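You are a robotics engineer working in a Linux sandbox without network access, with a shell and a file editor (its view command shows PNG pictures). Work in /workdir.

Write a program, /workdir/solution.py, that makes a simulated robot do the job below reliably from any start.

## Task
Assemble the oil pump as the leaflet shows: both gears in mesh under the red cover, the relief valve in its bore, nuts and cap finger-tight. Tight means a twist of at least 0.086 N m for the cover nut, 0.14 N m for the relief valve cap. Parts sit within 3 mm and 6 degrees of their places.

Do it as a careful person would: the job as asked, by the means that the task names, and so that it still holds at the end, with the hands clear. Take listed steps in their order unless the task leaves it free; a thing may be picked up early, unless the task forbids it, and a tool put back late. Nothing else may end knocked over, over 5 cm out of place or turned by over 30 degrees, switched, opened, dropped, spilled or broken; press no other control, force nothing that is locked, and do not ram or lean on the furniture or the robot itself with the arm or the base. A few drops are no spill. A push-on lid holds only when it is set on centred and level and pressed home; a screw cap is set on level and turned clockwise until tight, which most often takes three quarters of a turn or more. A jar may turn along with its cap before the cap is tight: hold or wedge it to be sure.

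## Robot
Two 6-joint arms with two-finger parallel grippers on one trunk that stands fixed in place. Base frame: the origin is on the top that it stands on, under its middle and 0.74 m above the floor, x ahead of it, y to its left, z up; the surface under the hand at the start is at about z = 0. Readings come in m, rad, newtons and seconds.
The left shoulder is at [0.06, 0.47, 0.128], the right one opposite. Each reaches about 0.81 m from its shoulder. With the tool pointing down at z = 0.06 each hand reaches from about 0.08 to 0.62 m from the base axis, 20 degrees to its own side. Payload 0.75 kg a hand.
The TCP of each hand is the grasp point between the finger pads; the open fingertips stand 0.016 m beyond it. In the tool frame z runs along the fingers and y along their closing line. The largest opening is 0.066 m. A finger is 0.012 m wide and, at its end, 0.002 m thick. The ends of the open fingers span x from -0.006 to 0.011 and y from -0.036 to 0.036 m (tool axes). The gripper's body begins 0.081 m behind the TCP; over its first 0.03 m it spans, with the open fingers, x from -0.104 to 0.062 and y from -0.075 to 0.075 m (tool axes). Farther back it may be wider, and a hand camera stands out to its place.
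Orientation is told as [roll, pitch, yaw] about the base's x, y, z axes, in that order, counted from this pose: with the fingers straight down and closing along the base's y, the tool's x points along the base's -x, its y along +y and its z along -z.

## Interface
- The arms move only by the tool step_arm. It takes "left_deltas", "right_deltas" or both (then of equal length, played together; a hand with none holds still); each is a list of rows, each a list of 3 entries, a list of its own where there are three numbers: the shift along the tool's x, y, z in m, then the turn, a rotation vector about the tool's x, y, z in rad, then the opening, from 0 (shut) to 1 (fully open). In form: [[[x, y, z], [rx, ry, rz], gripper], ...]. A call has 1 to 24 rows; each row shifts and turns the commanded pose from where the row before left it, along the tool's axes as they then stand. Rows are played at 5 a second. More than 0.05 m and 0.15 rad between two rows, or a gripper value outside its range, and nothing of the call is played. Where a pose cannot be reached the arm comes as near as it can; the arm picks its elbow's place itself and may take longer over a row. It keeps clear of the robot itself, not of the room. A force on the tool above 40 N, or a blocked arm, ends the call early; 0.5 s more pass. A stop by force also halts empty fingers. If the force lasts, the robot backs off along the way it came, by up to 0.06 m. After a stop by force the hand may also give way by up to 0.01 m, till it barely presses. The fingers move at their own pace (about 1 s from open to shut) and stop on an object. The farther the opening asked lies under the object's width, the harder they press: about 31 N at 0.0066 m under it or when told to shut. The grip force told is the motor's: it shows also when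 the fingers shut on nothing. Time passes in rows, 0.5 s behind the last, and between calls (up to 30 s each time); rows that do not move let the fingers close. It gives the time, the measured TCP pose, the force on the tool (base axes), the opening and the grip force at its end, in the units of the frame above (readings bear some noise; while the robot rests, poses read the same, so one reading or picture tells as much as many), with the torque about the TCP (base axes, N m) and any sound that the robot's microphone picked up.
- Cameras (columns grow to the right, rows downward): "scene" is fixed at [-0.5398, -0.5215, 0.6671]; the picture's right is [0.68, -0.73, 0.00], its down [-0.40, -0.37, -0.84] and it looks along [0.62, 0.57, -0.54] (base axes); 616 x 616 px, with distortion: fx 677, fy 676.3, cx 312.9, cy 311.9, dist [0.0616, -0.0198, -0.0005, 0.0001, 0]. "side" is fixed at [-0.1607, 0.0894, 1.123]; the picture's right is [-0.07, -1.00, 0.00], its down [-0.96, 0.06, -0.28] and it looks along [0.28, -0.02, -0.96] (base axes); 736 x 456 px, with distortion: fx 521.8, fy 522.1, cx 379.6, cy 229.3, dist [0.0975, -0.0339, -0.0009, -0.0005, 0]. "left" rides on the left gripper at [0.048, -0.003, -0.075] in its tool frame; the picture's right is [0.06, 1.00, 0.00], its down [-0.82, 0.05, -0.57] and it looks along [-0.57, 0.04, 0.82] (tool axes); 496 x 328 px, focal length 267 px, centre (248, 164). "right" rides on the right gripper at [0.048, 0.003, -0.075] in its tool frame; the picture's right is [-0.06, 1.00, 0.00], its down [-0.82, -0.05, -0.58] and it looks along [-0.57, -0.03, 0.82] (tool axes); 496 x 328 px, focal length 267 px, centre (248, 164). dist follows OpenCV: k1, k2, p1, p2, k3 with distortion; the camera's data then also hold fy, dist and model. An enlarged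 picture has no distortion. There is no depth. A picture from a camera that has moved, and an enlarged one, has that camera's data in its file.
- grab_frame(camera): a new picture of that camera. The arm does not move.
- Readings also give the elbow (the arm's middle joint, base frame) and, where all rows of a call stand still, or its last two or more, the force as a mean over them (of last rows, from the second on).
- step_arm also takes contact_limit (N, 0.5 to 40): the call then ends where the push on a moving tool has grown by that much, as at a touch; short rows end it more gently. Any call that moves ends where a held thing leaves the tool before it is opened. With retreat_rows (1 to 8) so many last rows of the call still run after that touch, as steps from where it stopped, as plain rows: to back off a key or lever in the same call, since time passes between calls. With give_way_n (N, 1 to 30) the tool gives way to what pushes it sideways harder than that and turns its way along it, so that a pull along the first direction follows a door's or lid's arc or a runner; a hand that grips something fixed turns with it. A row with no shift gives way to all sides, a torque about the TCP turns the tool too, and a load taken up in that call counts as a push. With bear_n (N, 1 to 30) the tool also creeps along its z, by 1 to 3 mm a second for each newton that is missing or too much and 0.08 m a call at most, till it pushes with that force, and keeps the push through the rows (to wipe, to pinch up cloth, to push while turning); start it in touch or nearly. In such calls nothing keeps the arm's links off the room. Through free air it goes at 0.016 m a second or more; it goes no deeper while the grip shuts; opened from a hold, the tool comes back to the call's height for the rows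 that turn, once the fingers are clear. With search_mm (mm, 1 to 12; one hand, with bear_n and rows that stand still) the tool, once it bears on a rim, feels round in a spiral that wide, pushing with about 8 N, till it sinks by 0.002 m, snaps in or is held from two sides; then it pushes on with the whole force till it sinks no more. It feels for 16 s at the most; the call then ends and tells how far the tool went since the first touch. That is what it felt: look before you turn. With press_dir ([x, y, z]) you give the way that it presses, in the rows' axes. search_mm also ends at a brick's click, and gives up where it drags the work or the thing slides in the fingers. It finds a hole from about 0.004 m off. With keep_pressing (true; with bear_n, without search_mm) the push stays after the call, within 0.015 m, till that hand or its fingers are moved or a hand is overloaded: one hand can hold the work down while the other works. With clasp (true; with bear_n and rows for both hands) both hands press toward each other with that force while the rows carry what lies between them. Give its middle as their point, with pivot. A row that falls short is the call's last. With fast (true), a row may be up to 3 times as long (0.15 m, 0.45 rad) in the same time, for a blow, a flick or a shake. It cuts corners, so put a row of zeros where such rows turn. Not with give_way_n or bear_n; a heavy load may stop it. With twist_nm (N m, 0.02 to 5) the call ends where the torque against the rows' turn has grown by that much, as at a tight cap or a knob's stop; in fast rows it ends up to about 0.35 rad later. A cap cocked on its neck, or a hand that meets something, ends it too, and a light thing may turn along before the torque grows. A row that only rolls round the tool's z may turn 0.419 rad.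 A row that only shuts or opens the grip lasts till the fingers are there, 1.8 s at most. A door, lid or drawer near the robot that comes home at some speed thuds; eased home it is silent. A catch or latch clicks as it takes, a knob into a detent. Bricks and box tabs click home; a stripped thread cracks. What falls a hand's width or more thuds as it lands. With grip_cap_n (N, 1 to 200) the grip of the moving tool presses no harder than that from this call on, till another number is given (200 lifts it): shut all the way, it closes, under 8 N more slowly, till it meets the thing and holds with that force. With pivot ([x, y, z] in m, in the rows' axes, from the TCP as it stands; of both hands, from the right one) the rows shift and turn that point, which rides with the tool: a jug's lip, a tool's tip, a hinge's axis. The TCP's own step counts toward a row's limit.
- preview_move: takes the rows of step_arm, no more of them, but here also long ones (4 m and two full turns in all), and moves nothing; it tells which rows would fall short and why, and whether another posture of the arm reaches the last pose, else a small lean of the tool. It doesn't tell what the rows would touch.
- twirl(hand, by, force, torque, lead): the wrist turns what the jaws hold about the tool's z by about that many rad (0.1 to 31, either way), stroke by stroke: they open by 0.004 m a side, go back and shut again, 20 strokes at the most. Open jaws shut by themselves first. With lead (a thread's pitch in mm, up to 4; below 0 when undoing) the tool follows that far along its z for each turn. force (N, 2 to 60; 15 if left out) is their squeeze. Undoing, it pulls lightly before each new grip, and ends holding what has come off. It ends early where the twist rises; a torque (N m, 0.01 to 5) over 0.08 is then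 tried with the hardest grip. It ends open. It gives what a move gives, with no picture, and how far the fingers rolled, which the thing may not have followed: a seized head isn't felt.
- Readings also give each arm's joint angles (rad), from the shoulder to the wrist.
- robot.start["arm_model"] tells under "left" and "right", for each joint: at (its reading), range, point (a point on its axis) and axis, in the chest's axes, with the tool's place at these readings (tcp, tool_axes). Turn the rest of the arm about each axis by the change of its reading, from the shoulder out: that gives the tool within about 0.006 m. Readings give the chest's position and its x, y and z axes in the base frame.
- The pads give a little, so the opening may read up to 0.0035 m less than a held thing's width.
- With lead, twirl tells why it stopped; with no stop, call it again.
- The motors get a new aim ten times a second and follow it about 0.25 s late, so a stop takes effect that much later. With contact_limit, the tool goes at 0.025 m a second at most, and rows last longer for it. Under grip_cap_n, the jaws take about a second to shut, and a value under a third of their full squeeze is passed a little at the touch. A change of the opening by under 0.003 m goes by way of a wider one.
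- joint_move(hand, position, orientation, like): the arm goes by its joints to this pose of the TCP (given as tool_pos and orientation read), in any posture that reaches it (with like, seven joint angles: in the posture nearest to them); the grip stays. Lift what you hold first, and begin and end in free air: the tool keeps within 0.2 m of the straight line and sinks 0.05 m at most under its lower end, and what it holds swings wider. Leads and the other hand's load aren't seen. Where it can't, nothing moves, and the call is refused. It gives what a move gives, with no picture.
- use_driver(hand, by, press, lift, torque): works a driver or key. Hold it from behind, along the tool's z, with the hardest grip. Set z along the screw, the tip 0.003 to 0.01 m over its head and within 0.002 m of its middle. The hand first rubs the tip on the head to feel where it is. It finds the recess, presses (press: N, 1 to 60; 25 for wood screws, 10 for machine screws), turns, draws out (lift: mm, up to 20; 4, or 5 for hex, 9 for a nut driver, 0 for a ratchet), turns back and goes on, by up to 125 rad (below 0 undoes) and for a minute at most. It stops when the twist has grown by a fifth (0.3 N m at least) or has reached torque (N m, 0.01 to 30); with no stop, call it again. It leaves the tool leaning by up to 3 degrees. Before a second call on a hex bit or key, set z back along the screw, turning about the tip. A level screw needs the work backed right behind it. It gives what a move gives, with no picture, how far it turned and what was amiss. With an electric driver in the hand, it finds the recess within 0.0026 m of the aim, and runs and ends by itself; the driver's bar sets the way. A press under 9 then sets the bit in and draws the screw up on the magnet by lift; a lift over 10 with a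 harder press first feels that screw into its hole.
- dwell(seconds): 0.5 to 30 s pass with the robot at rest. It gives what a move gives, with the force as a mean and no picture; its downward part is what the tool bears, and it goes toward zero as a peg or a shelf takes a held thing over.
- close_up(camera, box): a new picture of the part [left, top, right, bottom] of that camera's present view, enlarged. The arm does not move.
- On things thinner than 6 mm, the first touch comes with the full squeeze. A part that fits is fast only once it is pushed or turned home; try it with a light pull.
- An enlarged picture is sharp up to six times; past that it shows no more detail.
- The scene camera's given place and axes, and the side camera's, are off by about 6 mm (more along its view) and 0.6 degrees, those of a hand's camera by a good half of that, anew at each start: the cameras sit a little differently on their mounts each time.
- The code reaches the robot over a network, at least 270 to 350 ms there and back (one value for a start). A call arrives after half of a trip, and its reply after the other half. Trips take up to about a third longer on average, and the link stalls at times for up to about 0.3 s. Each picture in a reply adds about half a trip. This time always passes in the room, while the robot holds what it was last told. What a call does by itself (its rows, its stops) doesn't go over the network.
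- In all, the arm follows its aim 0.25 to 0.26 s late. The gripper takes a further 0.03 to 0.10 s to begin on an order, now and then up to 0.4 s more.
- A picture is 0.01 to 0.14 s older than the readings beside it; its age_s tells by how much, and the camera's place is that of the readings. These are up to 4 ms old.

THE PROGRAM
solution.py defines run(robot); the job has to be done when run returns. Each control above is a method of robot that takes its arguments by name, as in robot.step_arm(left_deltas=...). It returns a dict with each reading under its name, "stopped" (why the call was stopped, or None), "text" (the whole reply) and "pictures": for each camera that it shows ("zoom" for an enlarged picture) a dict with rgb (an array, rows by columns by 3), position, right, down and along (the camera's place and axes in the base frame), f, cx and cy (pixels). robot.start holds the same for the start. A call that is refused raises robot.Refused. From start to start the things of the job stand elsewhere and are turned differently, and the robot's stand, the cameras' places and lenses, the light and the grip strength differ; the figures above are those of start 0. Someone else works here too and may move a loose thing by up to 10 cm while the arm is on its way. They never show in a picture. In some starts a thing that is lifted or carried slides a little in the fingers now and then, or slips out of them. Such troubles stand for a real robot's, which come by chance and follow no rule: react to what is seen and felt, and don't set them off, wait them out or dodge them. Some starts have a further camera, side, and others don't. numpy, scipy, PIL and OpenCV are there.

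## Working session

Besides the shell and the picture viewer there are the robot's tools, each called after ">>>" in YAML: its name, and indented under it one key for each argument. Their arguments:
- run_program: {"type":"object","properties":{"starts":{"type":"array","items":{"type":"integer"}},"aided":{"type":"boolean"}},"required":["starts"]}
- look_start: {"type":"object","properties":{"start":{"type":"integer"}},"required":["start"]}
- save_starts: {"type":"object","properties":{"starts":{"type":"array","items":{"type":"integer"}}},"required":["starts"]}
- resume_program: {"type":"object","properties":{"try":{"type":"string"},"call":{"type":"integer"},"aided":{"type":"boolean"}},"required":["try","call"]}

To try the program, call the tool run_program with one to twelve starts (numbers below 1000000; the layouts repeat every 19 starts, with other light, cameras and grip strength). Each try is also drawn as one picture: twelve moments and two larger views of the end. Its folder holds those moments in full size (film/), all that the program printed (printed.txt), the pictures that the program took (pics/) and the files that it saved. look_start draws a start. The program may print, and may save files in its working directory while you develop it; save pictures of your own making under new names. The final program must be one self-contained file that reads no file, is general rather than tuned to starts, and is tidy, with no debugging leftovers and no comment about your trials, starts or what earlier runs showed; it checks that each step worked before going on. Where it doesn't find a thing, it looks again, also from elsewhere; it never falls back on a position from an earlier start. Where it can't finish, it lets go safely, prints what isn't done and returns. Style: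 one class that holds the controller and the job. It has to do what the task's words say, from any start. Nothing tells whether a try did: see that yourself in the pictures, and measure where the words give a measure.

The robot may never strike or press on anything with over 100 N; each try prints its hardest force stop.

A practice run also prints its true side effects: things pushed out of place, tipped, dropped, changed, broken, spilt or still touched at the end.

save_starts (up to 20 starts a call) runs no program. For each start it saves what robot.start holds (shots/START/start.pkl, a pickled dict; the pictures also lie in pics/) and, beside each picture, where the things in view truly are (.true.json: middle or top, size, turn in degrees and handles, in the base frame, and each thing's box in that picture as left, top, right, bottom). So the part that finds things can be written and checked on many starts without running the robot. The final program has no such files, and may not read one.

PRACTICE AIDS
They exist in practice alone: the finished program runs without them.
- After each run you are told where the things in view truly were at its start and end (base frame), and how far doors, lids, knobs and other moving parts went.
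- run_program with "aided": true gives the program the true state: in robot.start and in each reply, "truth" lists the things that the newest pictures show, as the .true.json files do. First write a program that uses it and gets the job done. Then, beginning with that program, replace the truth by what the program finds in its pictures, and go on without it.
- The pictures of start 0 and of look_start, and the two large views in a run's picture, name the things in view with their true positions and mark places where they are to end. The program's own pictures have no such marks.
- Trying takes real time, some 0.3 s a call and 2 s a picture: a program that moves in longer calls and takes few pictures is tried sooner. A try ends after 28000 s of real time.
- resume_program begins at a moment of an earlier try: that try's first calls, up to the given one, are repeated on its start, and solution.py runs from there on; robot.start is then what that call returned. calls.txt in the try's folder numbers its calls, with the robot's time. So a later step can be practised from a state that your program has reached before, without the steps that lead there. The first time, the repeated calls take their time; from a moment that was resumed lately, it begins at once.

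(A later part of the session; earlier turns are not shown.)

```bash
cd /workdir && sed -n 420,800p src/g_job.py
```

```text
        for camera in self.watchers:
            match = find_leaflet(self.close_up(camera, np.eye(4), WHOLE_VIEW))
            self.log('LEAFLET', camera.name, match.share, match.T[:3, 3], yaw_of(match.T) / DEG)  #DBG
            if match.share > 0.45:
                self.bench.set_fixture('leaflet', apply(match.T, LEAFLET_POINTS), margin)
                return

    def look_for_wall(self, arm):
        """Turn the hand's camera outward to see if the elbow has room beyond the bench's end."""
        place = arm.base + (220, 0, 170) - 70 * arm.outward
        self.travel(arm, upright(*place, arm.outward[1] * 110 * DEG) @ pose(rotation=DOWN))
        view = self.close_up(arm, np.eye(4), WHOLE_VIEW)
        arm.walled = not open_beyond(view, arm)
        self.log('WALL', arm.name, arm.walled, view.contrast); pickle.dump((view.rgb, view.f, view.centre, view.T, arm.tool()), open('wall_%s.pkl' % arm.name, 'wb'))  #DBG

    def survey(self):
        """Find the leaflet and the parts, and calibrate both arms on them."""
        self.place_leaflet(25)
        for arm in self.arms:
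            self.find_fingers(arm)
            self.park(arm)
        self.scan_from_afar(self.bench.parts)
        lookouts = self.bench.lookouts()
        for arm in self.arms:
            own = [lookout for lookout in lookouts if lookout[0] is arm]
            for _ in range(2):
                weights = np.ones(len(BENCH_CELLS))
                for part in self.bench.known():
                    reach = part.shape.reach * ('rack' not in part.kind) + 25
                    weights += 30 * cells_near(part.T, reach)
                _, T, _ = max(own, key=lambda lookout: weights[lookout[2]].sum())
                self.look_out(arm, T)
                own = [lookout for lookout in own if lookout[1][:3, 0] @ T[:3, 0] < 0.1]
            self.look_for_wall(arm)
        self.park(self.arms[-1])
        self.place_leaflet(15)
        self.surveyed = True
        return True

    # ---- handling

    def aim(self, arm, part, grip):
        """Measure a part; returns the tool's pose for this grip, if it is still a good one."""
        self.look(arm, part)
        T = grip.at(part.T)
        room = self.bench.clearance(arm, T, grip.wide, self.bench.obstacles([part]))
        if room < -2 or np.linalg.norm(between(arm.tool(), T)[3:5]) > 0.3:
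            raise Setback(f'the {part.kind} calls for another grip')
        return T

    def grasp(self, arm, part, grip):
        """Come down on a part along the fingers, steered by the hand's camera, and shut them."""
        arm.opening, self.attempt = FULL_GAP, (arm, grip.at(part.T))
        clear = TIP_Z - apply(inv(grip.G), part.cloud)[:, 2].min()
        self.hover(arm, backed(grip.at(part.T), clear + 35), 10)
        T = self.aim(arm, part, grip)
        arm.opening = grip.wide
        for _ in range(3):
            self.settle(arm, backed(T, clear + 5), 1.5)
            T = self.aim(arm, part, grip)
            if apart(inv(arm.tool()) @ T, np.eye(4)) < 3:
                break
        self.settle(arm, T, 0.8)
        arm.width = grip.width
        self.set_fingers(arm, 0)
        self.log('gap', arm.gap, 'force', self.reply[arm.name + '_grasp_force'])  #DBG
        arm.held, arm.hold, part.landmark = part, inv(arm.tool()) @ part.T, None
        if not -3.5 < arm.gap - grip.width < 1:
            self.let_go(arm)
            raise Setback(f'the fingers did not close well on the {part.kind}')

    def pick(self, arm, part, grip):
        self.grasp(arm, part, grip)
        arm.hold_share = 0.75
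        self.look_in_hand(arm)
        part.source = part.T
        self.glide(arm, raised(backed(arm.tool(), 15), 10))
        self.look_in_hand(arm)

    def let_go(self, arm):
        """Open the fingers a little, draw back clear and open them fully."""
        self.update_places()
        arm.held = None
        self.set_fingers(arm, max(arm.gap, arm.width) + 7)
        for T in (backed(arm.tool(), distance) for distance in (35, 25, 15)):
            q = arm.solve(T)
            if q is not None and arm.leeway(q) > 0:
                self.glide(arm, T)
                break
        self.set_fingers(arm, FULL_GAP)

    def put_down(self, arm):
        """Set the held part down on a free spot, as nearly upright as the grip allows."""
        part, target = arm.held, self.bench.resting_place(arm)
        self.attempt = arm, target @ inv(arm.hold)
        self.log('PUT DOWN', part.kind, round(tilt_of(target) / DEG), target[:3, 3])  #DBG
        self.hover(arm, target @ inv(arm.hold), 15)
        self.look_in_hand(arm)
        self.lower(arm, raised(target, -2) @ inv(arm.hold), 4, 5)
        self.let_go(arm)
        if not self.spot(arm, part):
            self.search(part, arm)

    def insert(self, arm, seat, engage, enough):
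        """Hold the part true over its seat and lower it till it is near enough to that."""
        part = arm.held
        self.attempt = arm, self.body.T @ seat @ inv(arm.hold)
        self.hover(arm, self.body.T @ seat @ inv(arm.hold), engage + 27)
        for tries in range(4):
            if not self.look_in_hand(arm) and not self.look_in_hand(arm):
                self.put_down(arm)
                raise Setback(f'the {part.kind} has shifted in the fingers')
            if part.kind != 'cover':
                self.look(arm, self.body)
            elif not self.glimpse(arm) and not tries:
                self.log('PEEK')  #DBG
                self.travel(arm, self.bench.vantage(arm))
                self.look(arm, self.body)
            T = self.body.T @ seat @ inv(arm.hold)
            if tries and apart(arm.tool(), T) < 3 and (arm.tool() - T)[2, 3] < engage + 12:
                break
            self.settle(arm, raised(T, engage + (5 if apart(arm.tool(), T) < 8 else 27)), 1.5)
        self.settle(arm, raised(T, engage + 2.5), 0.7)
        short = self.lower(arm, raised(T, -1), 3 if part.kind in THREADS else 5, enough) - 1
        self.log('SHORT', arm.held.kind, short)  #DBG
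        if short > enough:
            self.body.landmark = None
            self.glide(arm, raised(arm.tool(), engage + 8 - short))
            arm.adrift = True
            self.look_in_hand(arm)
            raise Setback(f'the {part.kind} did not go in')

    # ---- the leaflet's steps

    def seats_for(self, kind, seat):
        """The turns of a seat that will do; the idler's teeth have to meet the drive's gaps."""
        first, step = 0, 360 if kind == 'cover' else 15
        if kind == 'idler':
            first, step = 18 - yaw_of(self.fitted[0].seat) / DEG, 36
        turns = (first + np.arange(0, 360, step)) * DEG
        return [self.body.T @ seat @ upright(0, 0, 0, turn) for turn in turns]

    def choose_grip(self, part, seats, rise):
        """An arm and a grip that take the part to its seat, or else to a better place."""
        grips = grips_of(part.kind, (0, 15, -15), 25)
        _, arm, grip, _ = self.bench.cheapest(part, self.arms, grips, part.T, seats, rise)
        lying = tilt_of(part.T) / DEG
        as_it_lies = [tilt for tilt in RESTS.get(part.kind, []) if tilt and abs(tilt - lying) < 30]
        plan = (arm, grip) if arm else self.bench.righting(part, part.T)
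        plan = plan or self.bench.relay(part, part.T, as_it_lies)
        if not plan:
            self.search(part)
            raise Setback(f'no hand can take the {part.kind}')
        self.log('PLAN', part.kind, plan[0].name, plan[1].cost, 'lean', 180 - tilt_of(plan[1].G) / DEG, 'direct', bool(arm))  #DBG
        return plan

    def make_room(self):
        """Drag the body a little way if it stands where no hand could turn a nut or the cap."""
        if self.body.T is None:
            self.search(self.body)
        if self.station is None or apart(self.station, self.body.T) > 50:
            self.station = self.body.T
        fixed = self.bench.obstacles([part for part in self.bench.parts if 'rack' not in part.kind])

        def cost(T):
            return sum(self.bench.sweep(part, (T @ seat)[:3, 3], fixed)[0]
                       for part, seat, _ in self.steps[len(self.fitted):] if part.kind in THREADS)

        if cost(self.body.T) < np.inf:
            return True
        pump = [self.body] + [part for part, *_ in self.steps if part.seat is not None]
        around = self.bench.obstacles(pump)
        around = cKDTree(around[around[:, 2] < STUD_Z, :2])
        targets = [upright(*shift) @ self.station for shift in ring(33, corners=12)]
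        options = [(cost(T), T) for T in targets
                   if around.query(apply(T, self.body.cloud)[:, :2])[0].min() > 6]
        best, target = min(options, key=lambda option: option[0], default=(np.inf, None))
        grips, here = grips_of('body', (0, 15, -15)), self.body.T
        _, arm, grip, _ = self.bench.cheapest(self.body, self.arms, grips, here, [here], 35)
        if arm is None or best == np.inf:
            return True
        self.log('DRAG', arm.name, target[:3, 3], best)  #DBG
        self.grasp(arm, self.body, grip)
        goal = target @ inv(arm.hold)
        for _ in range(12):
            step = between(arm.tool(), goal)
            self.log('drag', step * K, self.reply[arm.name + '_ft_force'], (arm.command - arm.q))  #DBG
            if apart(arm.tool(), goal) < 3:
                break
            aim = arm.solve(nudged(arm.tool(), step * min(1, 6 / apart(arm.tool(), goal))))
            if aim is None:
                break
            self.send(arm, np.linspace(arm.command, arm.command + aim - arm.q, 4)[1:])
        self.let_go(arm)
        self.look(arm, self.body)
        return False

    def place(self, part, seat, engage):
        """One try at getting a part onto its seat; tells whether it was left there."""
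        for thing in (self.body, part):
            if thing.T is None:
                self.search(thing)
        arm = next((arm for arm in self.arms if arm.held), None)
        if arm is None:
            arm, grip = self.choose_grip(part, self.seats_for(part.kind, seat), engage + 27)
            self.pick(arm, part, grip)
        seats = self.seats_for(part.kind, seat) if arm.hold[2, 2] < -0.9 else []
        grip = Grip(inv(arm.hold), arm.width)
        *_, target = self.bench.cheapest(part, [arm], [grip], None, seats, engage + 20)
        if target is None:
            self.put_down(arm)
            return False
        seat = inv(self.body.T) @ target
        pitch, rest, _ = THREADS.get(part.kind, (1, 0, 0))
        try:
            self.insert(arm, seat, engage, rest + 3.5 if rest else 6)
        except Setback:
            # A part that slips out right over its seat is looked for there first.
            if not arm.emptied() or apart(arm.tool() @ arm.hold, target) > 8:
                raise
        part.seat, self.to_turn = raised(seat, rest), 2 * np.pi * rest / pitch
        self.let_go(arm)
        return True

    def inspect(self, part, seat):
        """See that a part is on its seat or thread, if need be from elsewhere; tells how high."""
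        arm = min(self.arms, key=lambda arm: apart(arm.tool(), part.T))
        rest = THREADS[part.kind][1] if part.kind in THREADS else 0
        for tries in range(3):
            if tries or apart(arm.tool(), part.T) > 35:
                grips, above = grips_of(part.kind, (0, 15, -15), 30), raised(part.T, 35)
                _, arm, grip, T = self.bench.cheapest(part, self.arms, grips, None, [above], 5)
                if arm is None:
                    raise Setback(f'no hand can look at the {part.kind}')
                self.bench.letdowns.append((arm, T @ grip.G))
                self.travel(arm, T @ grip.G)
            self.look(arm, self.body)
            found = self.look_on_body(arm, part)
            height = np.inf if found is None else (found - seat)[2, 3]
            if height < rest + (6 if part.shape.reach < 8 else 3.5):
                astray = abs((found - part.seat)[2, 3]) > 2.5
                z = seat[2, 3] + np.clip(height, 0, rest) if astray else part.seat[2, 3]
                part.seat = upright(*seat[:2, 3], z, yaw_of(found))
                return height
        part.seat = None
        raise Setback(f'the {part.kind} is not on its seat')

    def roll(self, arm, angle, rows, **options):
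        """Turn the hand clockwise about its own axis; returns the twist that resists it."""
        way = -np.sign(arm.chain(arm.q)[2][5, 2]) * np.eye(6)[5]
        self.send(arm, [arm.command + way * angle * (k + 1) / rows for k in range(rows)], **options)
        return arm.torque[2]

    def take_flats(self, arm, part, seat, first):
        """The tool's pose on the flats of a nut or the cap that come next after the pose first."""
        found = self.look_on_body(arm, part, 3.0, 0.3)
        if found is None:
            raise Setback(f'the {part.kind} is not on its thread')
        self.body.T, self.body.landmark = self.body.T @ upright(*(found - seat)[:2, 3]), None
        part.seat = upright(*part.seat[:3, 3], yaw_of(found))
        poses = [raised(self.body.T, 1) @ part.seat @ grip.G for grip in flats_of(part.kind)]
        return min(poses, key=lambda T: (yaw_of(first) - yaw_of(T) + 0.1) % (2 * np.pi))

    def stroke(self, arm, angle, twists, tight):
        """Turn fast while the thread runs free, then feel the twist; returns (angle, snug)."""
        self.send(arm, [arm.press(3)])
        turned, snug = np.clip(self.to_turn - 2.0, 0, angle), False
        if turned:
            self.roll(arm, turned, int(turned / 0.32) + 1, twist_nm=0.2)
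        self.log('swift', turned, 'to turn', self.to_turn - turned, 'twist', arm.torque[2], self.reply['stopped'], self.reply[arm.name + '_ft_force'])  #DBG
        while turned < angle - 0.01 and not snug:
            step = min(0.06 if twists[-1] > 0.12 else 0.13, angle - turned)
            turned += step
            twists.append(self.roll(arm, step, 2))
            snug = np.mean(twists[-4:]) >= tight
            self.log('inch', self.to_turn - turned, 'twist', twists[-1], 'lag', (arm.command - arm.q)[5], 'gap', arm.gap)  #DBG
        self.to_turn -= turned
        self.send(arm, [arm.balance(arm.q)])
        return turned, snug

    def screw(self, part, seat):
        """Run a nut or the cap down stroke by stroke; tells whether it is down and tight."""
        pitch, _, tight = THREADS[part.kind]
        _, arm, first, whole = self.bench.sweep(part, part.T[:3, 3], self.bench.obstacles([part]))
        if arm is None:
            raise Setback(f'no hand can turn the {part.kind}')
        self.log('SWEEP', _, arm.name, whole / DEG)  #DBG
        grip = flats_of(part.kind)[0]
        self.attempt, arm.width, arm.opening = (arm, first), grip.width, grip.loose
        self.hover(arm, first, 25)
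        self.look(arm, self.body)
        twists = [0, 0, 0]
        for count in range(int(50 / whole) + 3):
            T = self.take_flats(arm, part, seat, first)
            if not count:
                self.settle(arm, raised(T, 12), 1.5)
            self.settle(arm, T, 0.8)
            self.set_fingers(arm, 0)
            self.log('regrip', arm.gap, between(arm.tool(), T) * K)  #DBG
            if not -3.5 < arm.gap - arm.width < 1:
                raise Setback(f'the fingers did not close well on the {part.kind}')
            angle = whole - wrap(yaw_of(first) - yaw_of(T)) + 0.06
            turned, snug = self.stroke(arm, angle, twists, tight)
            height = seat[2, 3] + max(self.to_turn, 0) / (2 * np.pi) * pitch
            part.seat = upright(*seat[:2, 3], height, yaw_of(part.seat) - turned)
            if snug:
                break
            self.set_fingers(arm, grip.loose)
            self.roll(arm, -whole, 1)
        self.let_go(arm)
        return self.inspect(part, seat) < 2.5 and snug

    def recover(self):
        """After a setback, bring the hands clear and search for a part that has fallen."""
        for arm in self.arms:
            if arm.held is self.body or arm.emptied():
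                part = arm.held
                self.let_go(arm)
                self.search(part, arm)
            elif not arm.held and arm.opening < FULL_GAP:
                self.let_go(arm)

    def persist(self, action, *arguments):
        """Repeat an action till it tells of success, shunning the poses that have failed."""
        trouble, self.attempt, self.bench.letdowns = None, None, []
        for _ in range(18):
            try:
                if trouble:
                    self.recover()
                trouble = None
                if action(*arguments):
                    return
            except Lost:
                raise
            except (Setback, ValueError) as setback:
                trouble = setback
                self.bench.letdowns = self.bench.letdowns + [self.attempt] if self.attempt else []
                self.attempt = None
                self.log('SETBACK', setback)  #DBG
        raise trouble or Setback('it did not work after several tries')

    def fit(self, part, seat, engage):
        """One try at a step of the leaflet; tells whether the step is done."""
        if not self.make_room() or part.seat is None and not self.place(part, seat, engage):
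            return False
        self.inspect(part, seat)
        return part.kind not in THREADS or self.screw(part, seat)

    def withdraw(self):
        """Set down what is held and bring both hands clear of the work."""
        self.recover()
        for arm in self.arms:
            if arm.held:
                self.put_down(arm)
        for arm in self.arms:
            self.park(arm)
        return True

    def assemble(self):
        """Take the leaflet's steps in their order, and tell what is left undone."""
        try:
            self.persist(self.survey)
            self.state('surveyed')  #DBG
            for part, seat, engage in self.steps:
                self.persist(self.fit, part, seat, engage)
                self.fitted.append(part)
                self.body.shape.riders += ((part.shape, part.seat),)
                self.state('DONE ' + part.kind)  #DBG
            print('The oil pump is assembled.')
        except Exception as trouble:
            undone = ', '.join(part.kind for part, *_ in self.steps[len(self.fitted):])
            print(f'Not done: {undone}; {trouble}.')
            import traceback; self.log(traceback.format_exc())  #DBG
        try:
            self.persist(self.withdraw)
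        except Setback as setback:
            print(f'The hands are not clear: {setback}.')


def run(robot):
    PumpAssembly(robot).assemble()
```

```bash
cd /workdir && grep -n "inch\|swift\|regrip\|DONE nut\|DONE cap\|SWEEP" runs/038_start111/log.txt | cut -c1-140 | head -130; cat tw.py
```

```text
248:191:356/509 SWEEP 34.917 right 300.0
256:204:387/526 regrip 13.0 [-0.39 -0.73 -0.6  -0.51  0.06 -0.11]
257:206:393/533 swift 5.133 to turn 32.566 twist 0.08 None [0.7, 2.9, 9.2]
263:212:403/540 regrip 13.0 [-0.49 -0.36 -0.28 -0.13  0.14 -0.17]
264:214:408/547 swift 5.24 to turn 27.326 twist 0.03 None [0.8, 3.3, 9.3]
271:220:418/554 regrip 13.0 [ 0.06  0.24 -0.47  0.11 -0.02 -0.27]
272:222:423/563 swift 5.236 to turn 22.09 twist 0.1 None [1.5, 3.7, 12.6]
278:227:432/571 regrip 13.0 [ 0.35 -0.08 -0.84  0.13 -0.18  0.05]
279:229:437/581 swift 5.242 to turn 16.848 twist 0.07 None [0.3, -0.2, 13.2]
284:236:449/591 regrip 13.0 [-0.17 -0.19  0.36 -0.28  0.02 -0.16]
285:238:454/600 swift 5.235 to turn 11.612 twist 0.04 None [-0.9, 3.1, 13.0]
290:247:468/614 regrip 13.0 [-0.06 -0.2  -0.72 -0.13  0.03  0.12]
291:249:474/625 swift 5.24 to turn 6.372 twist 0.09 None [-0.6, 0.1, 10.9]
297:256:485/638 regrip 13.0 [-0.16  0.22 -0.24  0.09  0.07  0.14]
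298:258:490/649 swift 4.372 to turn 2.0 twist 0.04 None [0.2, 2.3, 14.1]
299:259:491/652 inch 1.87 twist 0.04 lag 0.007 gap 13.0
300:260:492/655 inch 1.74 twist 0.11 lag 0.005 gap 13.0
301:261:494/657 inch 1.61 twist 0.07 lag 0.007 gap 13.0
302:262:495/661 inch 1.48 twist 0.05 lag 0.006 gap 13.0
303:263:496/665 inch 1.35 twist 0.07 lag 0.008 gap 13.0
304:264:498/667 inch 1.22 twist 0.1 lag 0.008 gap 13.0
305:265:499/669 inch 1.129 twist 0.06 lag 0.005 gap 13.0
314:274:513/683 regrip 13.0 [ 0.01 -0.09 -0.07 -0.02 -0.02  0.2 ]
315:275:514/686 swift 0.0 to turn 1.129 twist -0.01 None [1.2, 0.9, 15.2]
316:276:516/690 inch 0.999 twist 0.1 lag 0.008 gap 13.0
317:277:517/694 inch 0.869 twist 0.13 lag 0.007 gap 13.0
318:278:518/697 inch 0.809 twist 0.09 lag 0.003 gap 13.0
319:279:520/700 inch 0.679 twist 0.09 lag 0.004 gap 13.0
320:280:521/703 inch 0.549 twist 0.1 lag 0.009 gap 13.0
321:281:522/706 inch 0.419 twist 0.12 lag 0.012 gap 13.0
322:282:524/708 inch 0.289 twist 0.1 lag 0.008 gap 13.0
323:283:525/710 inch 0.159 twist 0.12 lag 0.01 gap 13.0
324:284:526/713 inch 0.029 twist 0.15 lag 0.015 gap 13.0
325:285:528/716 inch -0.031 twist 0.1 lag 0.008 gap 13.0
326:286:529/718 inch -0.161 twist 0.24 lag 0.017 gap 13.0
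327:287:530/720 inch -0.221 twist 0.24 lag 0.009 gap 13.0
328:288:531/722 inch -0.281 twist 0.26 lag 0.019 gap 13.2
336:294:538/732 STATE DONE nut cpu 69.345
380:325:590/795 SWEEP 27.282 right 300.0
388:334:617/814 regrip 13.0 [ 0.29  0.23  0.14  0.02  0.01 -0.14]
389:336:622/826 swift 4.69 to turn 33.01 twist 0.09 None [0.7, 3.2, 13.1]
396:343:633/840 regrip 13.0 [-0.48 -0.17 -0.42 -0.02 -0.09 -0.12]
397:345:638/853 swift 5.239 to turn 27.771 twist 0.09 None [-0.4, 2.8, 11.1]
404:350:647/865 regrip 13.0 [-0.63 -0.22 -0.82 -0.32 -0.22 -0.39]
405:352:652/877 swift 5.241 to turn 22.53 twist 0.12 None [1.6, 4.4, 11.1]
410:358:662/891 regrip 13.0 [ 0.35  0.81  0.25  0.1  -0.16 -0.64]
411:360:668/903 swift 5.245 to turn 17.284 twist 0.02 None [-0.4, 2.5, 11.8]
419:366:677/913 regrip 13.0 [-0.2  -0.42  0.19 -0.13  0.08  0.06]
420:368:683/927 swift 5.249 to turn 12.036 twist 0.09 None [0.1, 2.5, 9.9]
429:376:696/943 regrip 13.0 [ 0.24  0.49 -0.71  0.08 -0.05  0.03]
430:378:702/958 swift 5.246 to turn 6.79 twist 0.05 None [2.5, 6.8, 12.5]
438:384:712/972 regrip 13.0 [ 0.04  0.28 -0.46  0.03  0.23 -0.32]
439:386:717/985 swift 4.79 to turn 2.0 twist 0.09 None [0.3, 2.1, 10.9]
440:387:718/988 inch 1.87 twist 0.09 lag 0.006 gap 13.0
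441:388:719/992 inch 1.74 twist 0.05 lag 0.008 gap 13.0
442:389:720/995 inch 1.61 twist 0.06 lag 0.009 gap 13.0
443:390:722/998 inch 1.544 twist 0.12 lag 0.011 gap 13.0
451:395:730/1011 regrip 13.0 [-0.07 -0.02  0.67 -0.27  0.22  0.04]
452:396:731/1013 swift 0.0 to turn 1.544 twist 0.09 None [2.0, 7.5, 17.6]
453:397:733/1017 inch 1.414 twist 0.05 lag 0.013 gap 13.0
454:398:734/1020 inch 1.284 twist 0.12 lag 0.012 gap 13.0
455:399:735/1023 inch 1.154 twist 0.07 lag 0.014 gap 13.0
456:400:736/1027 inch 1.024 twist 0.03 lag 0.012 gap 13.0
457:401:738/1031 inch 0.894 twist 0.07 lag 0.007 gap 13.0
458:402:739/1035 inch 0.764 twist 0.11 lag 0.014 gap 13.0
459:403:741/1038 inch 0.634 twist 0.11 lag 0.012 gap 13.0
460:404:742/1042 inch 0.504 twist 0.08 lag 0.013 gap 13.0
461:405:744/1046 inch 0.374 twist 0.07 lag 0.01 gap 13.0
462:406:745/1053 inch 0.244 twist 0.0 lag 0.007 gap 13.0
463:407:746/1056 inch 0.114 twist 0.05 lag 0.009 gap 13.0
464:408:747/1060 inch -0.016 twist 0.17 lag 0.018 gap 13.0
465:409:749/1064 inch -0.076 twist 0.21 lag 0.023 gap 13.0
466:410:750/1067 inch -0.136 twist 0.14 lag 0.018 gap 13.0
467:411:751/1070 inch -0.196 twist 0.23 lag 0.024 gap 13.0
472:417:758/1082 STATE DONE nut cpu 76.63
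596:522:931/1268 SWEEP 26.849 right 300.0
604:533:961/1292 regrip 26.4 [ 0.26 -0.16 -0.77  0.08  0.07  0.12]
605:535:966/1306 swift 4.71 to turn 20.423 twist 0.1 None [0.9, 3.4, 12.6]
615:540:974/1319 regrip 26.4 [ 0.03 -0.5  -0.77 -0.17 -0.14  0.21]
616:542:979/1333 swift 5.24 to turn 15.183 twist 0.03 None [1.0, 4.6, 9.2]
621:548:989/1343 regrip 26.4 [-0.53 -0.53 -1.01 -0.1  -0.08 -0.44]
622:550:995/1356 swift 5.238 to turn 9.945 twist 0.11 None [1.7, 6.2, 14.4]
627:555:1003/1369 regrip 26.4 [-0.26 -0.07 -0.8  -0.27 -0.33 -0.06]
628:557:1008/1388 swift 5.25 to turn 4.695 twist 0.06 None [1.6, 5.1, 11.5]
637:562:1017/1399 regrip 26.4 [-0.97 -0.05 -0.58 -0.32 -0.49 -0.64]
638:564:1020/1412 swift 2.695 to turn 2.0 twist 0.08 None [1.2, 6.2, 15.0]
639:565:1022/1415 inch 1.87 twist 0.11 lag 0.011 gap 26.4
640:566:1023/1420 inch 1.74 twist 0.1 lag 0.017 gap 26.4
641:567:1024/1424 inch 1.61 twist 0.09 lag 0.015 gap 26.4
642:568:1026/1428 inch 1.48 twist 0.08 lag 0.011 gap 26.4
643:569:1027/1431 inch 1.35 twist 0.08 lag 0.015 gap 26.4
644:570:1028/1434 inch 1.22 twist 0.05 lag 0.014 gap 26.4
645:571:1030/1438 inch 1.09 twist 0.13 lag 0.017 gap 26.4
646:572:1031/1441 inch 1.03 twist 0.13 lag 0.017 gap 26.4
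647:573:1032/1444 inch 0.97 twist 0.09 lag 0.019 gap 26.4
648:574:1034/1449 inch 0.84 twist 0.16 lag 0.019 gap 26.4
649:575:1035/1453 inch 0.78 twist 0.12 lag 0.018 gap 26.4
650:576:1036/1456 inch 0.65 twist 0.06 lag 0.02 gap 26.4
651:577:1038/1459 inch 0.52 twist 0.08 lag 0.017 gap 26.4
652:578:1039/1462 inch 0.39 twist 0.09 lag 0.016 gap 26.4
653:579:1040/1464 inch 0.26 twist 0.23 lag 0.019 gap 26.4
654:580:1042/1467 inch 0.2 twist 0.24 lag 0.028 gap 26.4
655:581:1043/1470 inch 0.14 twist 0.22 lag 0.027 gap 26.4
656:582:1045/1473 inch 0.08 twist 0.26 lag 0.026 gap 26.4
666:588:1051/1483 STATE DONE cap cpu 90.222
import sys,glob
for d in sorted(glob.glob('runs/%s_*'%sys.argv[1])):
    I=[];z=''
    for l in open(d+'/log.txt'):
        p=l.split()
        if ' inch ' in l: I.append((float(p[2]),float(p[4]),float(p[8])))
        if ' on body ' in l: z=l[l.index('[')+1:].split()[2]
        if 'DONE nut' in l or 'DONE cap' in l:
            print(d[9:],p[3],'at %.2f'%I[-1][0],[round(i[1]*100) for i in I[-8:]],'gap+%.1f'%(I[-1][2]-I[0][2]),'z',z); I=[]
```

```bash
cd /workdir && cat dbg.py; cat drop.py; ls; ls tmp | head -80
```

```text
import pickle, time, traceback, types, sys, gzip
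np.set_printoptions(precision=2, suppress=True, linewidth=200)
K = np.array([1, 1, 1, 57.3, 57.3, 57.3])
NAMES={'oil pump body':'body','drive gear':'drive','idler gear':'idler','pump cover':'cover','cover nut':'nut','relief plunger':'plunger','relief spring':'spring','relief valve cap':'cap'}
def true_pose(t):
    k=NAMES[t['name']]; c=np.array(t['centre'])*1000
    T=upright(c[0],c[1],t['foot_top_z'][0]*1000,t['yaw']*DEG)
    if k=='body': T=T@pose((0,-11.5,0))
    return T
class Dev(PumpAssembly):
    def __init__(self, robot):
        self.reply = robot.start; self.moves = []; self.n = 0; self.t0 = time.time(); self.lf = open('log.txt', 'w'); self.last = set(); self.calls = 0
        super().__init__(robot)
    def order(self, *a, **k):
        self.calls += 1
        return super().order(*a, **k)
    def log(self, *a):
        print('%d:%.0f/%.0f' % (self.calls, self.reply['time_s'], time.time() - self.t0), *[round(float(x), 3) if isinstance(x, (float, np.floating)) else x for x in a], file=self.lf, flush=True)
    def note(self, reply):
        self.calls += 1
        for t in reply.get('truth') or ():
            key = t['name'], tuple(t['centre']), t.get('yaw'), t.get('tilt')
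            if key not in self.last and t['name'] not in NAMES: self.last.add(key); self.log('    TRUE other', *key)
            if key not in self.last and t['name'] in NAMES:
                self.last.add(key); self.log('    TRUE', NAMES[t['name']], true_pose(t)[:3, 3], t['yaw'], t['tilt'])
    def show(self, name, view, part, match):
        self.n += 1
        T = match.T if name.startswith(('lost', 'onbody')) else part.T
        self.log('#%d' % self.n, name, 'share', match.share, match.count, 'T', T[:3, 3], 'yaw %.1f tilt %.1f' % (yaw_of(T) / DEG, tilt_of(T) / DEG), 'lm', part.landmark)
        im = view.rgb[:, :, ::-1].copy()
        for u, v in view.outline(part.shape, T)[2][::2]: im[int(round(v)), int(round(u))] = (0, 255, 0)
        cv2.imwrite('v%03d_%s.jpg' % (self.n, name.replace(' ', '')), im)
    def state(self, tag):
        self.log('STATE', tag, 'cpu', time.process_time())
        for a in self.arms: self.log(a.name, a.errors[:6] * K, a.errors[6:] / DEG, a.trim[1] * 1e3, a.trim[-1] * 1e3)
        pickle.dump(self.moves, open('moves.pkl', 'wb'))
        mod = types.ModuleType(Arm.__module__); mod.__dict__.update(globals()); sys.modules[Arm.__module__] = mod
        with gzip.open('state_%d.pkl.gz' % self.calls, 'wb', 1) as f: pickle.dump({k: v for k, v in self.__dict__.items() if k not in ('robot', 'lf')}, f)
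    @classmethod
    def load(cls, robot, path):
        mod = types.ModuleType(Arm.__module__); mod.__dict__.update(globals()); sys.modules[Arm.__module__] = sys.modules['<run_path>'] = mod
        j = cls.__new__(cls); j.__dict__.update(pickle.load(gzip.open(path))); j.robot = robot; j.lf = open('log.txt', 'w'); j.t0 = time.time()
        return j
class Drop(Dev):
    def screw(self,part,seat): return True
    def pick(self,arm,part,grip):
        self.origin=(part.T@grip.G)[:3,3]; super().pick(arm,part,grip)
    def send(self,arm,commands,**o):
        if arm.held and arm.held is not self.body and len(commands)>8 and arm.held not in self.dropped and arm.opening==0:
            dist=self.rng.uniform(35,130)
            k=[i for i,c in enumerate(commands) if np.linalg.norm(arm.tool(c)[:3,3]-self.origin)>dist]
            if k and k[0]>0:
                self.dropped.append(arm.held); rows=[]; order=self.order
                self.order=lambda c,**a:(rows.extend(a[arm.name+'_deltas']),dict(stopped=None))[1]
                super().send(arm,commands[:k[0]+3]); del self.order
                rows+=[[[0,0,0],[0,0,0],0] for _ in range(3)]
                for r in rows[k[0]:]: r[2]=min(1,(arm.width+5)/66)
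                for f in range(0,len(rows),24): self.order('step_arm',**{arm.name+'_deltas':rows[f:f+24]})
                self.order('step_arm',**{arm.name+'_deltas':[[[0,0,0],[0,0,0],0]]*6})
                self.log('INDUCED',arm.held.kind,dist,arm.tool()[:3,3],arm.gap); arm.adrift=True; self.attempt=None
                raise Setback('induced drop')
        return super().send(arm,commands,**o)
    def persist(self,action,*a):
        try: super().persist(action,*a)
        except Setback as e:
            self.log('FAILED',a[0].kind,e); self.state('FAIL'); cv2.imwrite('fail_%d.jpg'%self.calls,self.close_up(self.watchers[0],np.eye(4),((-50,400),(-350,350),(0,))).rgb[:,:,::-1])
            for arm in self.arms:
                if arm.held: self.let_go(arm)
            self.failed=a[0]
    def assemble(self):
        self.persist(self.survey)
        for part,seat,engage in self.steps:
            self.failed=None; self.persist(self.fit,part,seat,engage)
            if self.failed: part=Part(part.kind); part.seat=seat
            else: self.body.shape.riders += ((part.shape, part.seat),)
            self.fitted.append(part); self.state('DONE '+part.kind)
def run(robot):
    j=Drop(robot); j.dropped=[]; j.rng=np.random.default_rng(int(robot.start['pictures']['scene']['rgb'].sum()))
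    try:
        j.assemble()
        for a in j.arms: j.park(a)
        print('finished')
    except Exception as e: print(repr(e)); j.log(traceback.format_exc())
    j.state('end')
__pycache__
audit.py
dbg.py
dev.py
dr.py
drop.py
ed.py
ev.sh
exp1.py
exp10.py
exp11.py
exp12.py
exp2.py
exp3.py
exp4.py
exp5.py
exp6.py
exp7.py
exp8.py
exp9.py
fake.py
fin.sh
fric.py
full.py
hs.py
layouts.txt
lg.sh
mk.sh
mont.py
mv.py
ok.py
pics
plot.py
rect.py
runs
seg.sh
shots
skip.py
solution.py
src
start0
t1.py
t10.py
t11.py
t12.py
t13.py
t14.py
t15.py
t16.py
t17.py
t18.py
t19.py
t2.py
t20.py
t21.py
t22.py
t23.py
t24.py
t25.py
t26.py
t27.py
t28.py
t29.py
t29b.py
t3.py
t30.py
t31.py
t32.py
t33.py
t34.py
t35.py
t36.py
t37.py
t4.py
t40.py
t41.py
t42.py
t43.py
t44.py
t45.py
t46.py
t47.py
t48.py
t49.py
t5.py
t50.py
t51.py
t52.py
t6.py
t7.py
t8.py
t9.py
tmp
tw.py
var.py
0_-1.png
0_1.png
0_left.png
0_right.png
10_-1.png
10_1.png
11_-1.png
11_1.png
14_-1.png
14_1.png
14_left.png
14_right.png
16_-1.png
16_1.png
16_left.png
16_right.png
17_left.png
17_right.png
18_left.png
18_right.png
1_-1.png
1_1.png
1_left.png
1_right.png
2003_-1.png
2003_1.png
20_left.png
20_right.png
22_left.png
22_right.png
27_left.png
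27_right.png
2_-1.png
2_1.png
31_left.png
31_right.png
333333_-1.png
333333_1.png
33_left.png
33_right.png
34_left.png
34_right.png
3_-1.png
3_1.png
5_-1.png
5_1.png
8_-1.png
8_1.png
a.jpg
a.png
a.py
a0.txt
a1.txt
a2.txt
aud.py
b.jpg
before_wrap.py
cand_038.py
det0.pkl
det1.pkl
e.py
e1.py
e10.py
e2.py
e3.py
e4.py
e5.py
e6.py
e7.py
e8.py
e9.py
fits_fixed.pkl
fits_hand.pkl
gear_items.pkl
gear_set0.pkl
gear_set1.pkl
good_036.py
lib_all.py
lint.py
m.png
```

```bash
cd /workdir && python3 tw.py 038; ls runs/038_start142/*.gz; cat t52.py | head -30; cat fake.py | head -40
```

```text
start111 nut at -0.28 [12, 10, 12, 15, 10, 24, 24, 26] gap+0.2 z 0.84
start111 nut at -0.20 [8, 7, 0, 5, 17, 21, 14, 23] gap+0.0 z 0.64
start111 cap at 0.08 [12, 6, 8, 9, 23, 24, 22, 26] gap+0.0 z -0.73
start112 nut at -0.31 [10, 6, 5, 10, 17, 17, 21, 20] gap+0.3 z 0.51
start112 nut at -0.80 [3, 6, 4, 8, 17, 16, 26, 30] gap+0.3 z 1.01
start112 cap at -0.13 [8, 11, 3, 11, 17, 18, 26, 28] gap+0.0 z -0.55
start113 nut at -0.28 [11, 7, 11, 14, 17, 16, 20, 26] gap+0.3 z 1.54
start113 nut at -1.24 [6, 6, 5, 6, 10, 22, 26, 32] gap+0.0 z -0.08
start113 cap at -0.25 [6, 7, 17, 17, 21, 23, 19, 26] gap+0.0 z -1.33
start130 nut at -0.26 [15, 4, 8, 8, 11, 24, 26, 29] gap+0.0 z 0.71
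start130 nut at -0.30 [7, 7, 5, 7, 8, 17, 27, 26] gap+0.4 z 0.25
start130 cap at -0.26 [13, 5, 6, 10, 12, 24, 30, 31] gap+0.0 z -0.89
start140 nut at -0.76 [4, 4, 5, 11, 10, 23, 20, 29] gap+0.2 z 0.37
start140 nut at -0.41 [0, 5, -2, 2, 19, 21, 24, 27] gap+0.2 z 1.21
start140 cap at 0.13 [3, 6, 2, -1, 19, 16, 22, 29] gap+0.0 z -0.14
start141 nut at -2.01 [-1, 1, 7, 9, 20, 22, 21, 28] gap+0.3 z 0.75
start141 nut at -1.17 [3, 4, 2, 11, 16, 19, 25, 27] gap+0.3 z 1.08
start141 cap at 0.07 [9, 10, 9, 15, 18, 22, 20, 26] gap+0.0 z -0.96
start142 nut at -0.55 [2, 6, 2, 5, 16, 13, 21, 29] gap+0.2 z 0.71
start142 nut at -0.22 [7, 4, 0, 10, 17, 14, 26, 23] gap+0.0 z 0.13
start143 nut at -0.76 [1, -1, 5, 8, 13, 18, 20, 24] gap+0.3 z 1.35
start143 nut at -0.72 [6, 10, 2, 3, 12, 17, 29, 31] gap+0.0 z 1.18
start143 cap at -0.32 [2, 1, 11, 15, 15, 22, 28, 28] gap+0.0 z -1.02
start148 nut at -0.36 [-2, 1, 3, 8, 21, 23, 18, 24] gap+0.0 z 0.54
start148 nut at -0.71 [9, 7, 13, 14, 10, 24, 19, 35] gap+0.4 z 0.82
start148 cap at 0.07 [8, 5, 7, 19, 18, 19, 27, 28] gap+0.0 z -0.74
start149 nut at -0.54 [9, 12, 5, 2, 12, 25, 29, 37] gap+0.0 z 0.38
start149 nut at -0.29 [8, 7, 9, 13, 18, 19, 24, 26] gap+0.0 z -0.06
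start149 cap at 0.08 [11, 11, 18, 17, 21, 20, 24, 28] gap+0.0 z -0.49
start154 nut at -0.67 [2, 1, 2, 8, 9, 21, 24, 21] gap+0.3 z 0.94
start154 nut at -0.38 [4, 4, 7, 11, 15, 20, 22, 25] gap+0.3 z 1.24
start154 cap at -0.20 [5, 6, 5, 7, 11, 22, 27, 25] gap+0.0 z -1.14
start155 nut at -0.58 [8, 8, 12, 12, 18, 20, 22, 24] gap+0.0 z 0.71
start155 nut at -0.68 [5, 1, -1, 12, 14, 20, 24, 28] gap+0.0 z 0.97
start155 cap at 0.13 [9, 9, 10, 9, 16, 20, 26, 28] gap+0.0 z -1.27
runs/038_start142/state_110.pkl.gz
runs/038_start142/state_145.pkl.gz
runs/038_start142/state_208.pkl.gz
runs/038_start142/state_328.pkl.gz
runs/038_start142/state_447.pkl.gz
runs/038_start142/state_481.pkl.gz
runs/038_start142/state_51.pkl.gz
runs/038_start142/state_510.pkl.gz
runs/038_start142/state_584.pkl.gz
from dev import *
import collections
S=pickle.load(open('tmp/gear_set0.pkl','rb'))+pickle.load(open('tmp/gear_set1.pkl','rb')); c=collections.Counter()
for n,(d,call,kind,t,T,share) in enumerate(S):
    p=pic(d,call); v=View(p,camera_pose(p))
    for said in GEARS:
        m=locate(v,SHAPES[said],T,4,0 if said==kind else .3)
        if m.share<.58: c[kind,said,'lowshare']+=1; continue
        k,G=tell_gear(v,said,m.T); flip=bool(G[:3,2]@T[:3,2]<0); c[kind,said,k,flip]+=1
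        if said==kind and (k!=kind or flip): print(n,d,call,kind,t,round(share,2),k,flip)
for k in sorted(c,key=str): print(k,c[k])
for call,P in ((16,(102,312,20)),(132,(275,374,30)),(134,(275,374,30)),(136,(275,374,30))):
    p=pic('runs/034_start91',call); v=View(p,camera_pose(p)); k,m=recognise(v,v.rays(v.size/2),[Part('drive' if call>20 else 'idler')],0); print(call,k,m and (m.share,m.T[:3,2]))
from dev import *
class Fake:
    """cameras replayed from mosaics"""
    def __init__(self,s):
        self.start=pickle.load(open(f'/workdir/shots/{s}/start.pkl','rb')); self.shots=pickle.load(open(f'/workdir/runs/016_start{s}/survey.pkl','rb')); self.n=0
        self.truth={}
        for sh in self.shots:
            for t in sh['truth']:
                if t['name'] in NAMES: self.truth[t['name'],tuple(np.round(t['centre'],2))]=t
        self.truth=list(self.truth.values())
    def use(self,i):
        sh=self.shot=self.shots[i]; fr=sh['frame']; k=5 if sh['q'] is None else 3
        self.f=fr['f']*k; self.c=np.array([fr['cx'],fr['cy']])*k; h,w=fr['rgb'].shape[:2]
        self.im=cv2.resize(undist(fr)['rgb'],None,fx=k,fy=k,interpolation=cv2.INTER_CUBIC)
        for t in sh['tiles']:
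            s=self.f/t['f']; M=np.array([[s,0,self.c[0]-.5-s*(t['cx']-.5)],[0,s,self.c[1]-.5-s*(t['cy']-.5)]])
            cv2.warpAffine(cv2.imdecode(t['rgb'],1),M,(w*k,h*k),self.im,cv2.INTER_LINEAR,cv2.BORDER_TRANSPARENT)
        return sh
    def close_up(self,camera,box):
        fr=self.shot['frame']; self.n+=1; h,w=fr['rgb'].shape[:2]; b=np.array(box,float).reshape(2,2)
        K=np.array([[fr['f'],0,fr['cx']],[0,fr.get('fy',fr['f']),fr['cy']],[0,0,1]])
        n=cv2.undistortPoints(b[:,None],K,np.array(fr.get('dist',[0,0,0,0,0]),float))[:,0]
        f=min(w/(n[1,0]-n[0,0]),h/(n[1,1]-n[0,1])); c=-n[0]*f; s=self.f/f
        im=self.im
        if s>1.5: im=cv2.blur(im,(int(s)|1,)*2)
        M=np.array([[s,0,self.c[0]-.5-s*(c[0]-.5)],[0,s,self.c[1]-.5-s*(c[1]-.5)]])
        return {'pictures':{'zoom':dict(fr,rgb=cv2.warpAffine(im,M,(w,h),flags=cv2.INTER_LINEAR|cv2.WARP_INVERSE_MAP),f=f,cx=c[0],cy=c[1])}}
S=[2003, 333333, 500000, 54321, 100000, 250001, 818, 17, 999999, 7777, 12345, 4242]
COL={'bench':(0,90,0),'red':(0,0,255),'brass':(0,200,255),'blue':(255,0,0),'grey':(150,150,150),'white':(255,255,255)}
def paint(m):
    im=np.zeros(m['bench'].shape+(3,),'u1')
    for k,c in COL.items():
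        if k in m: im[m[k]]=c
    return im
```

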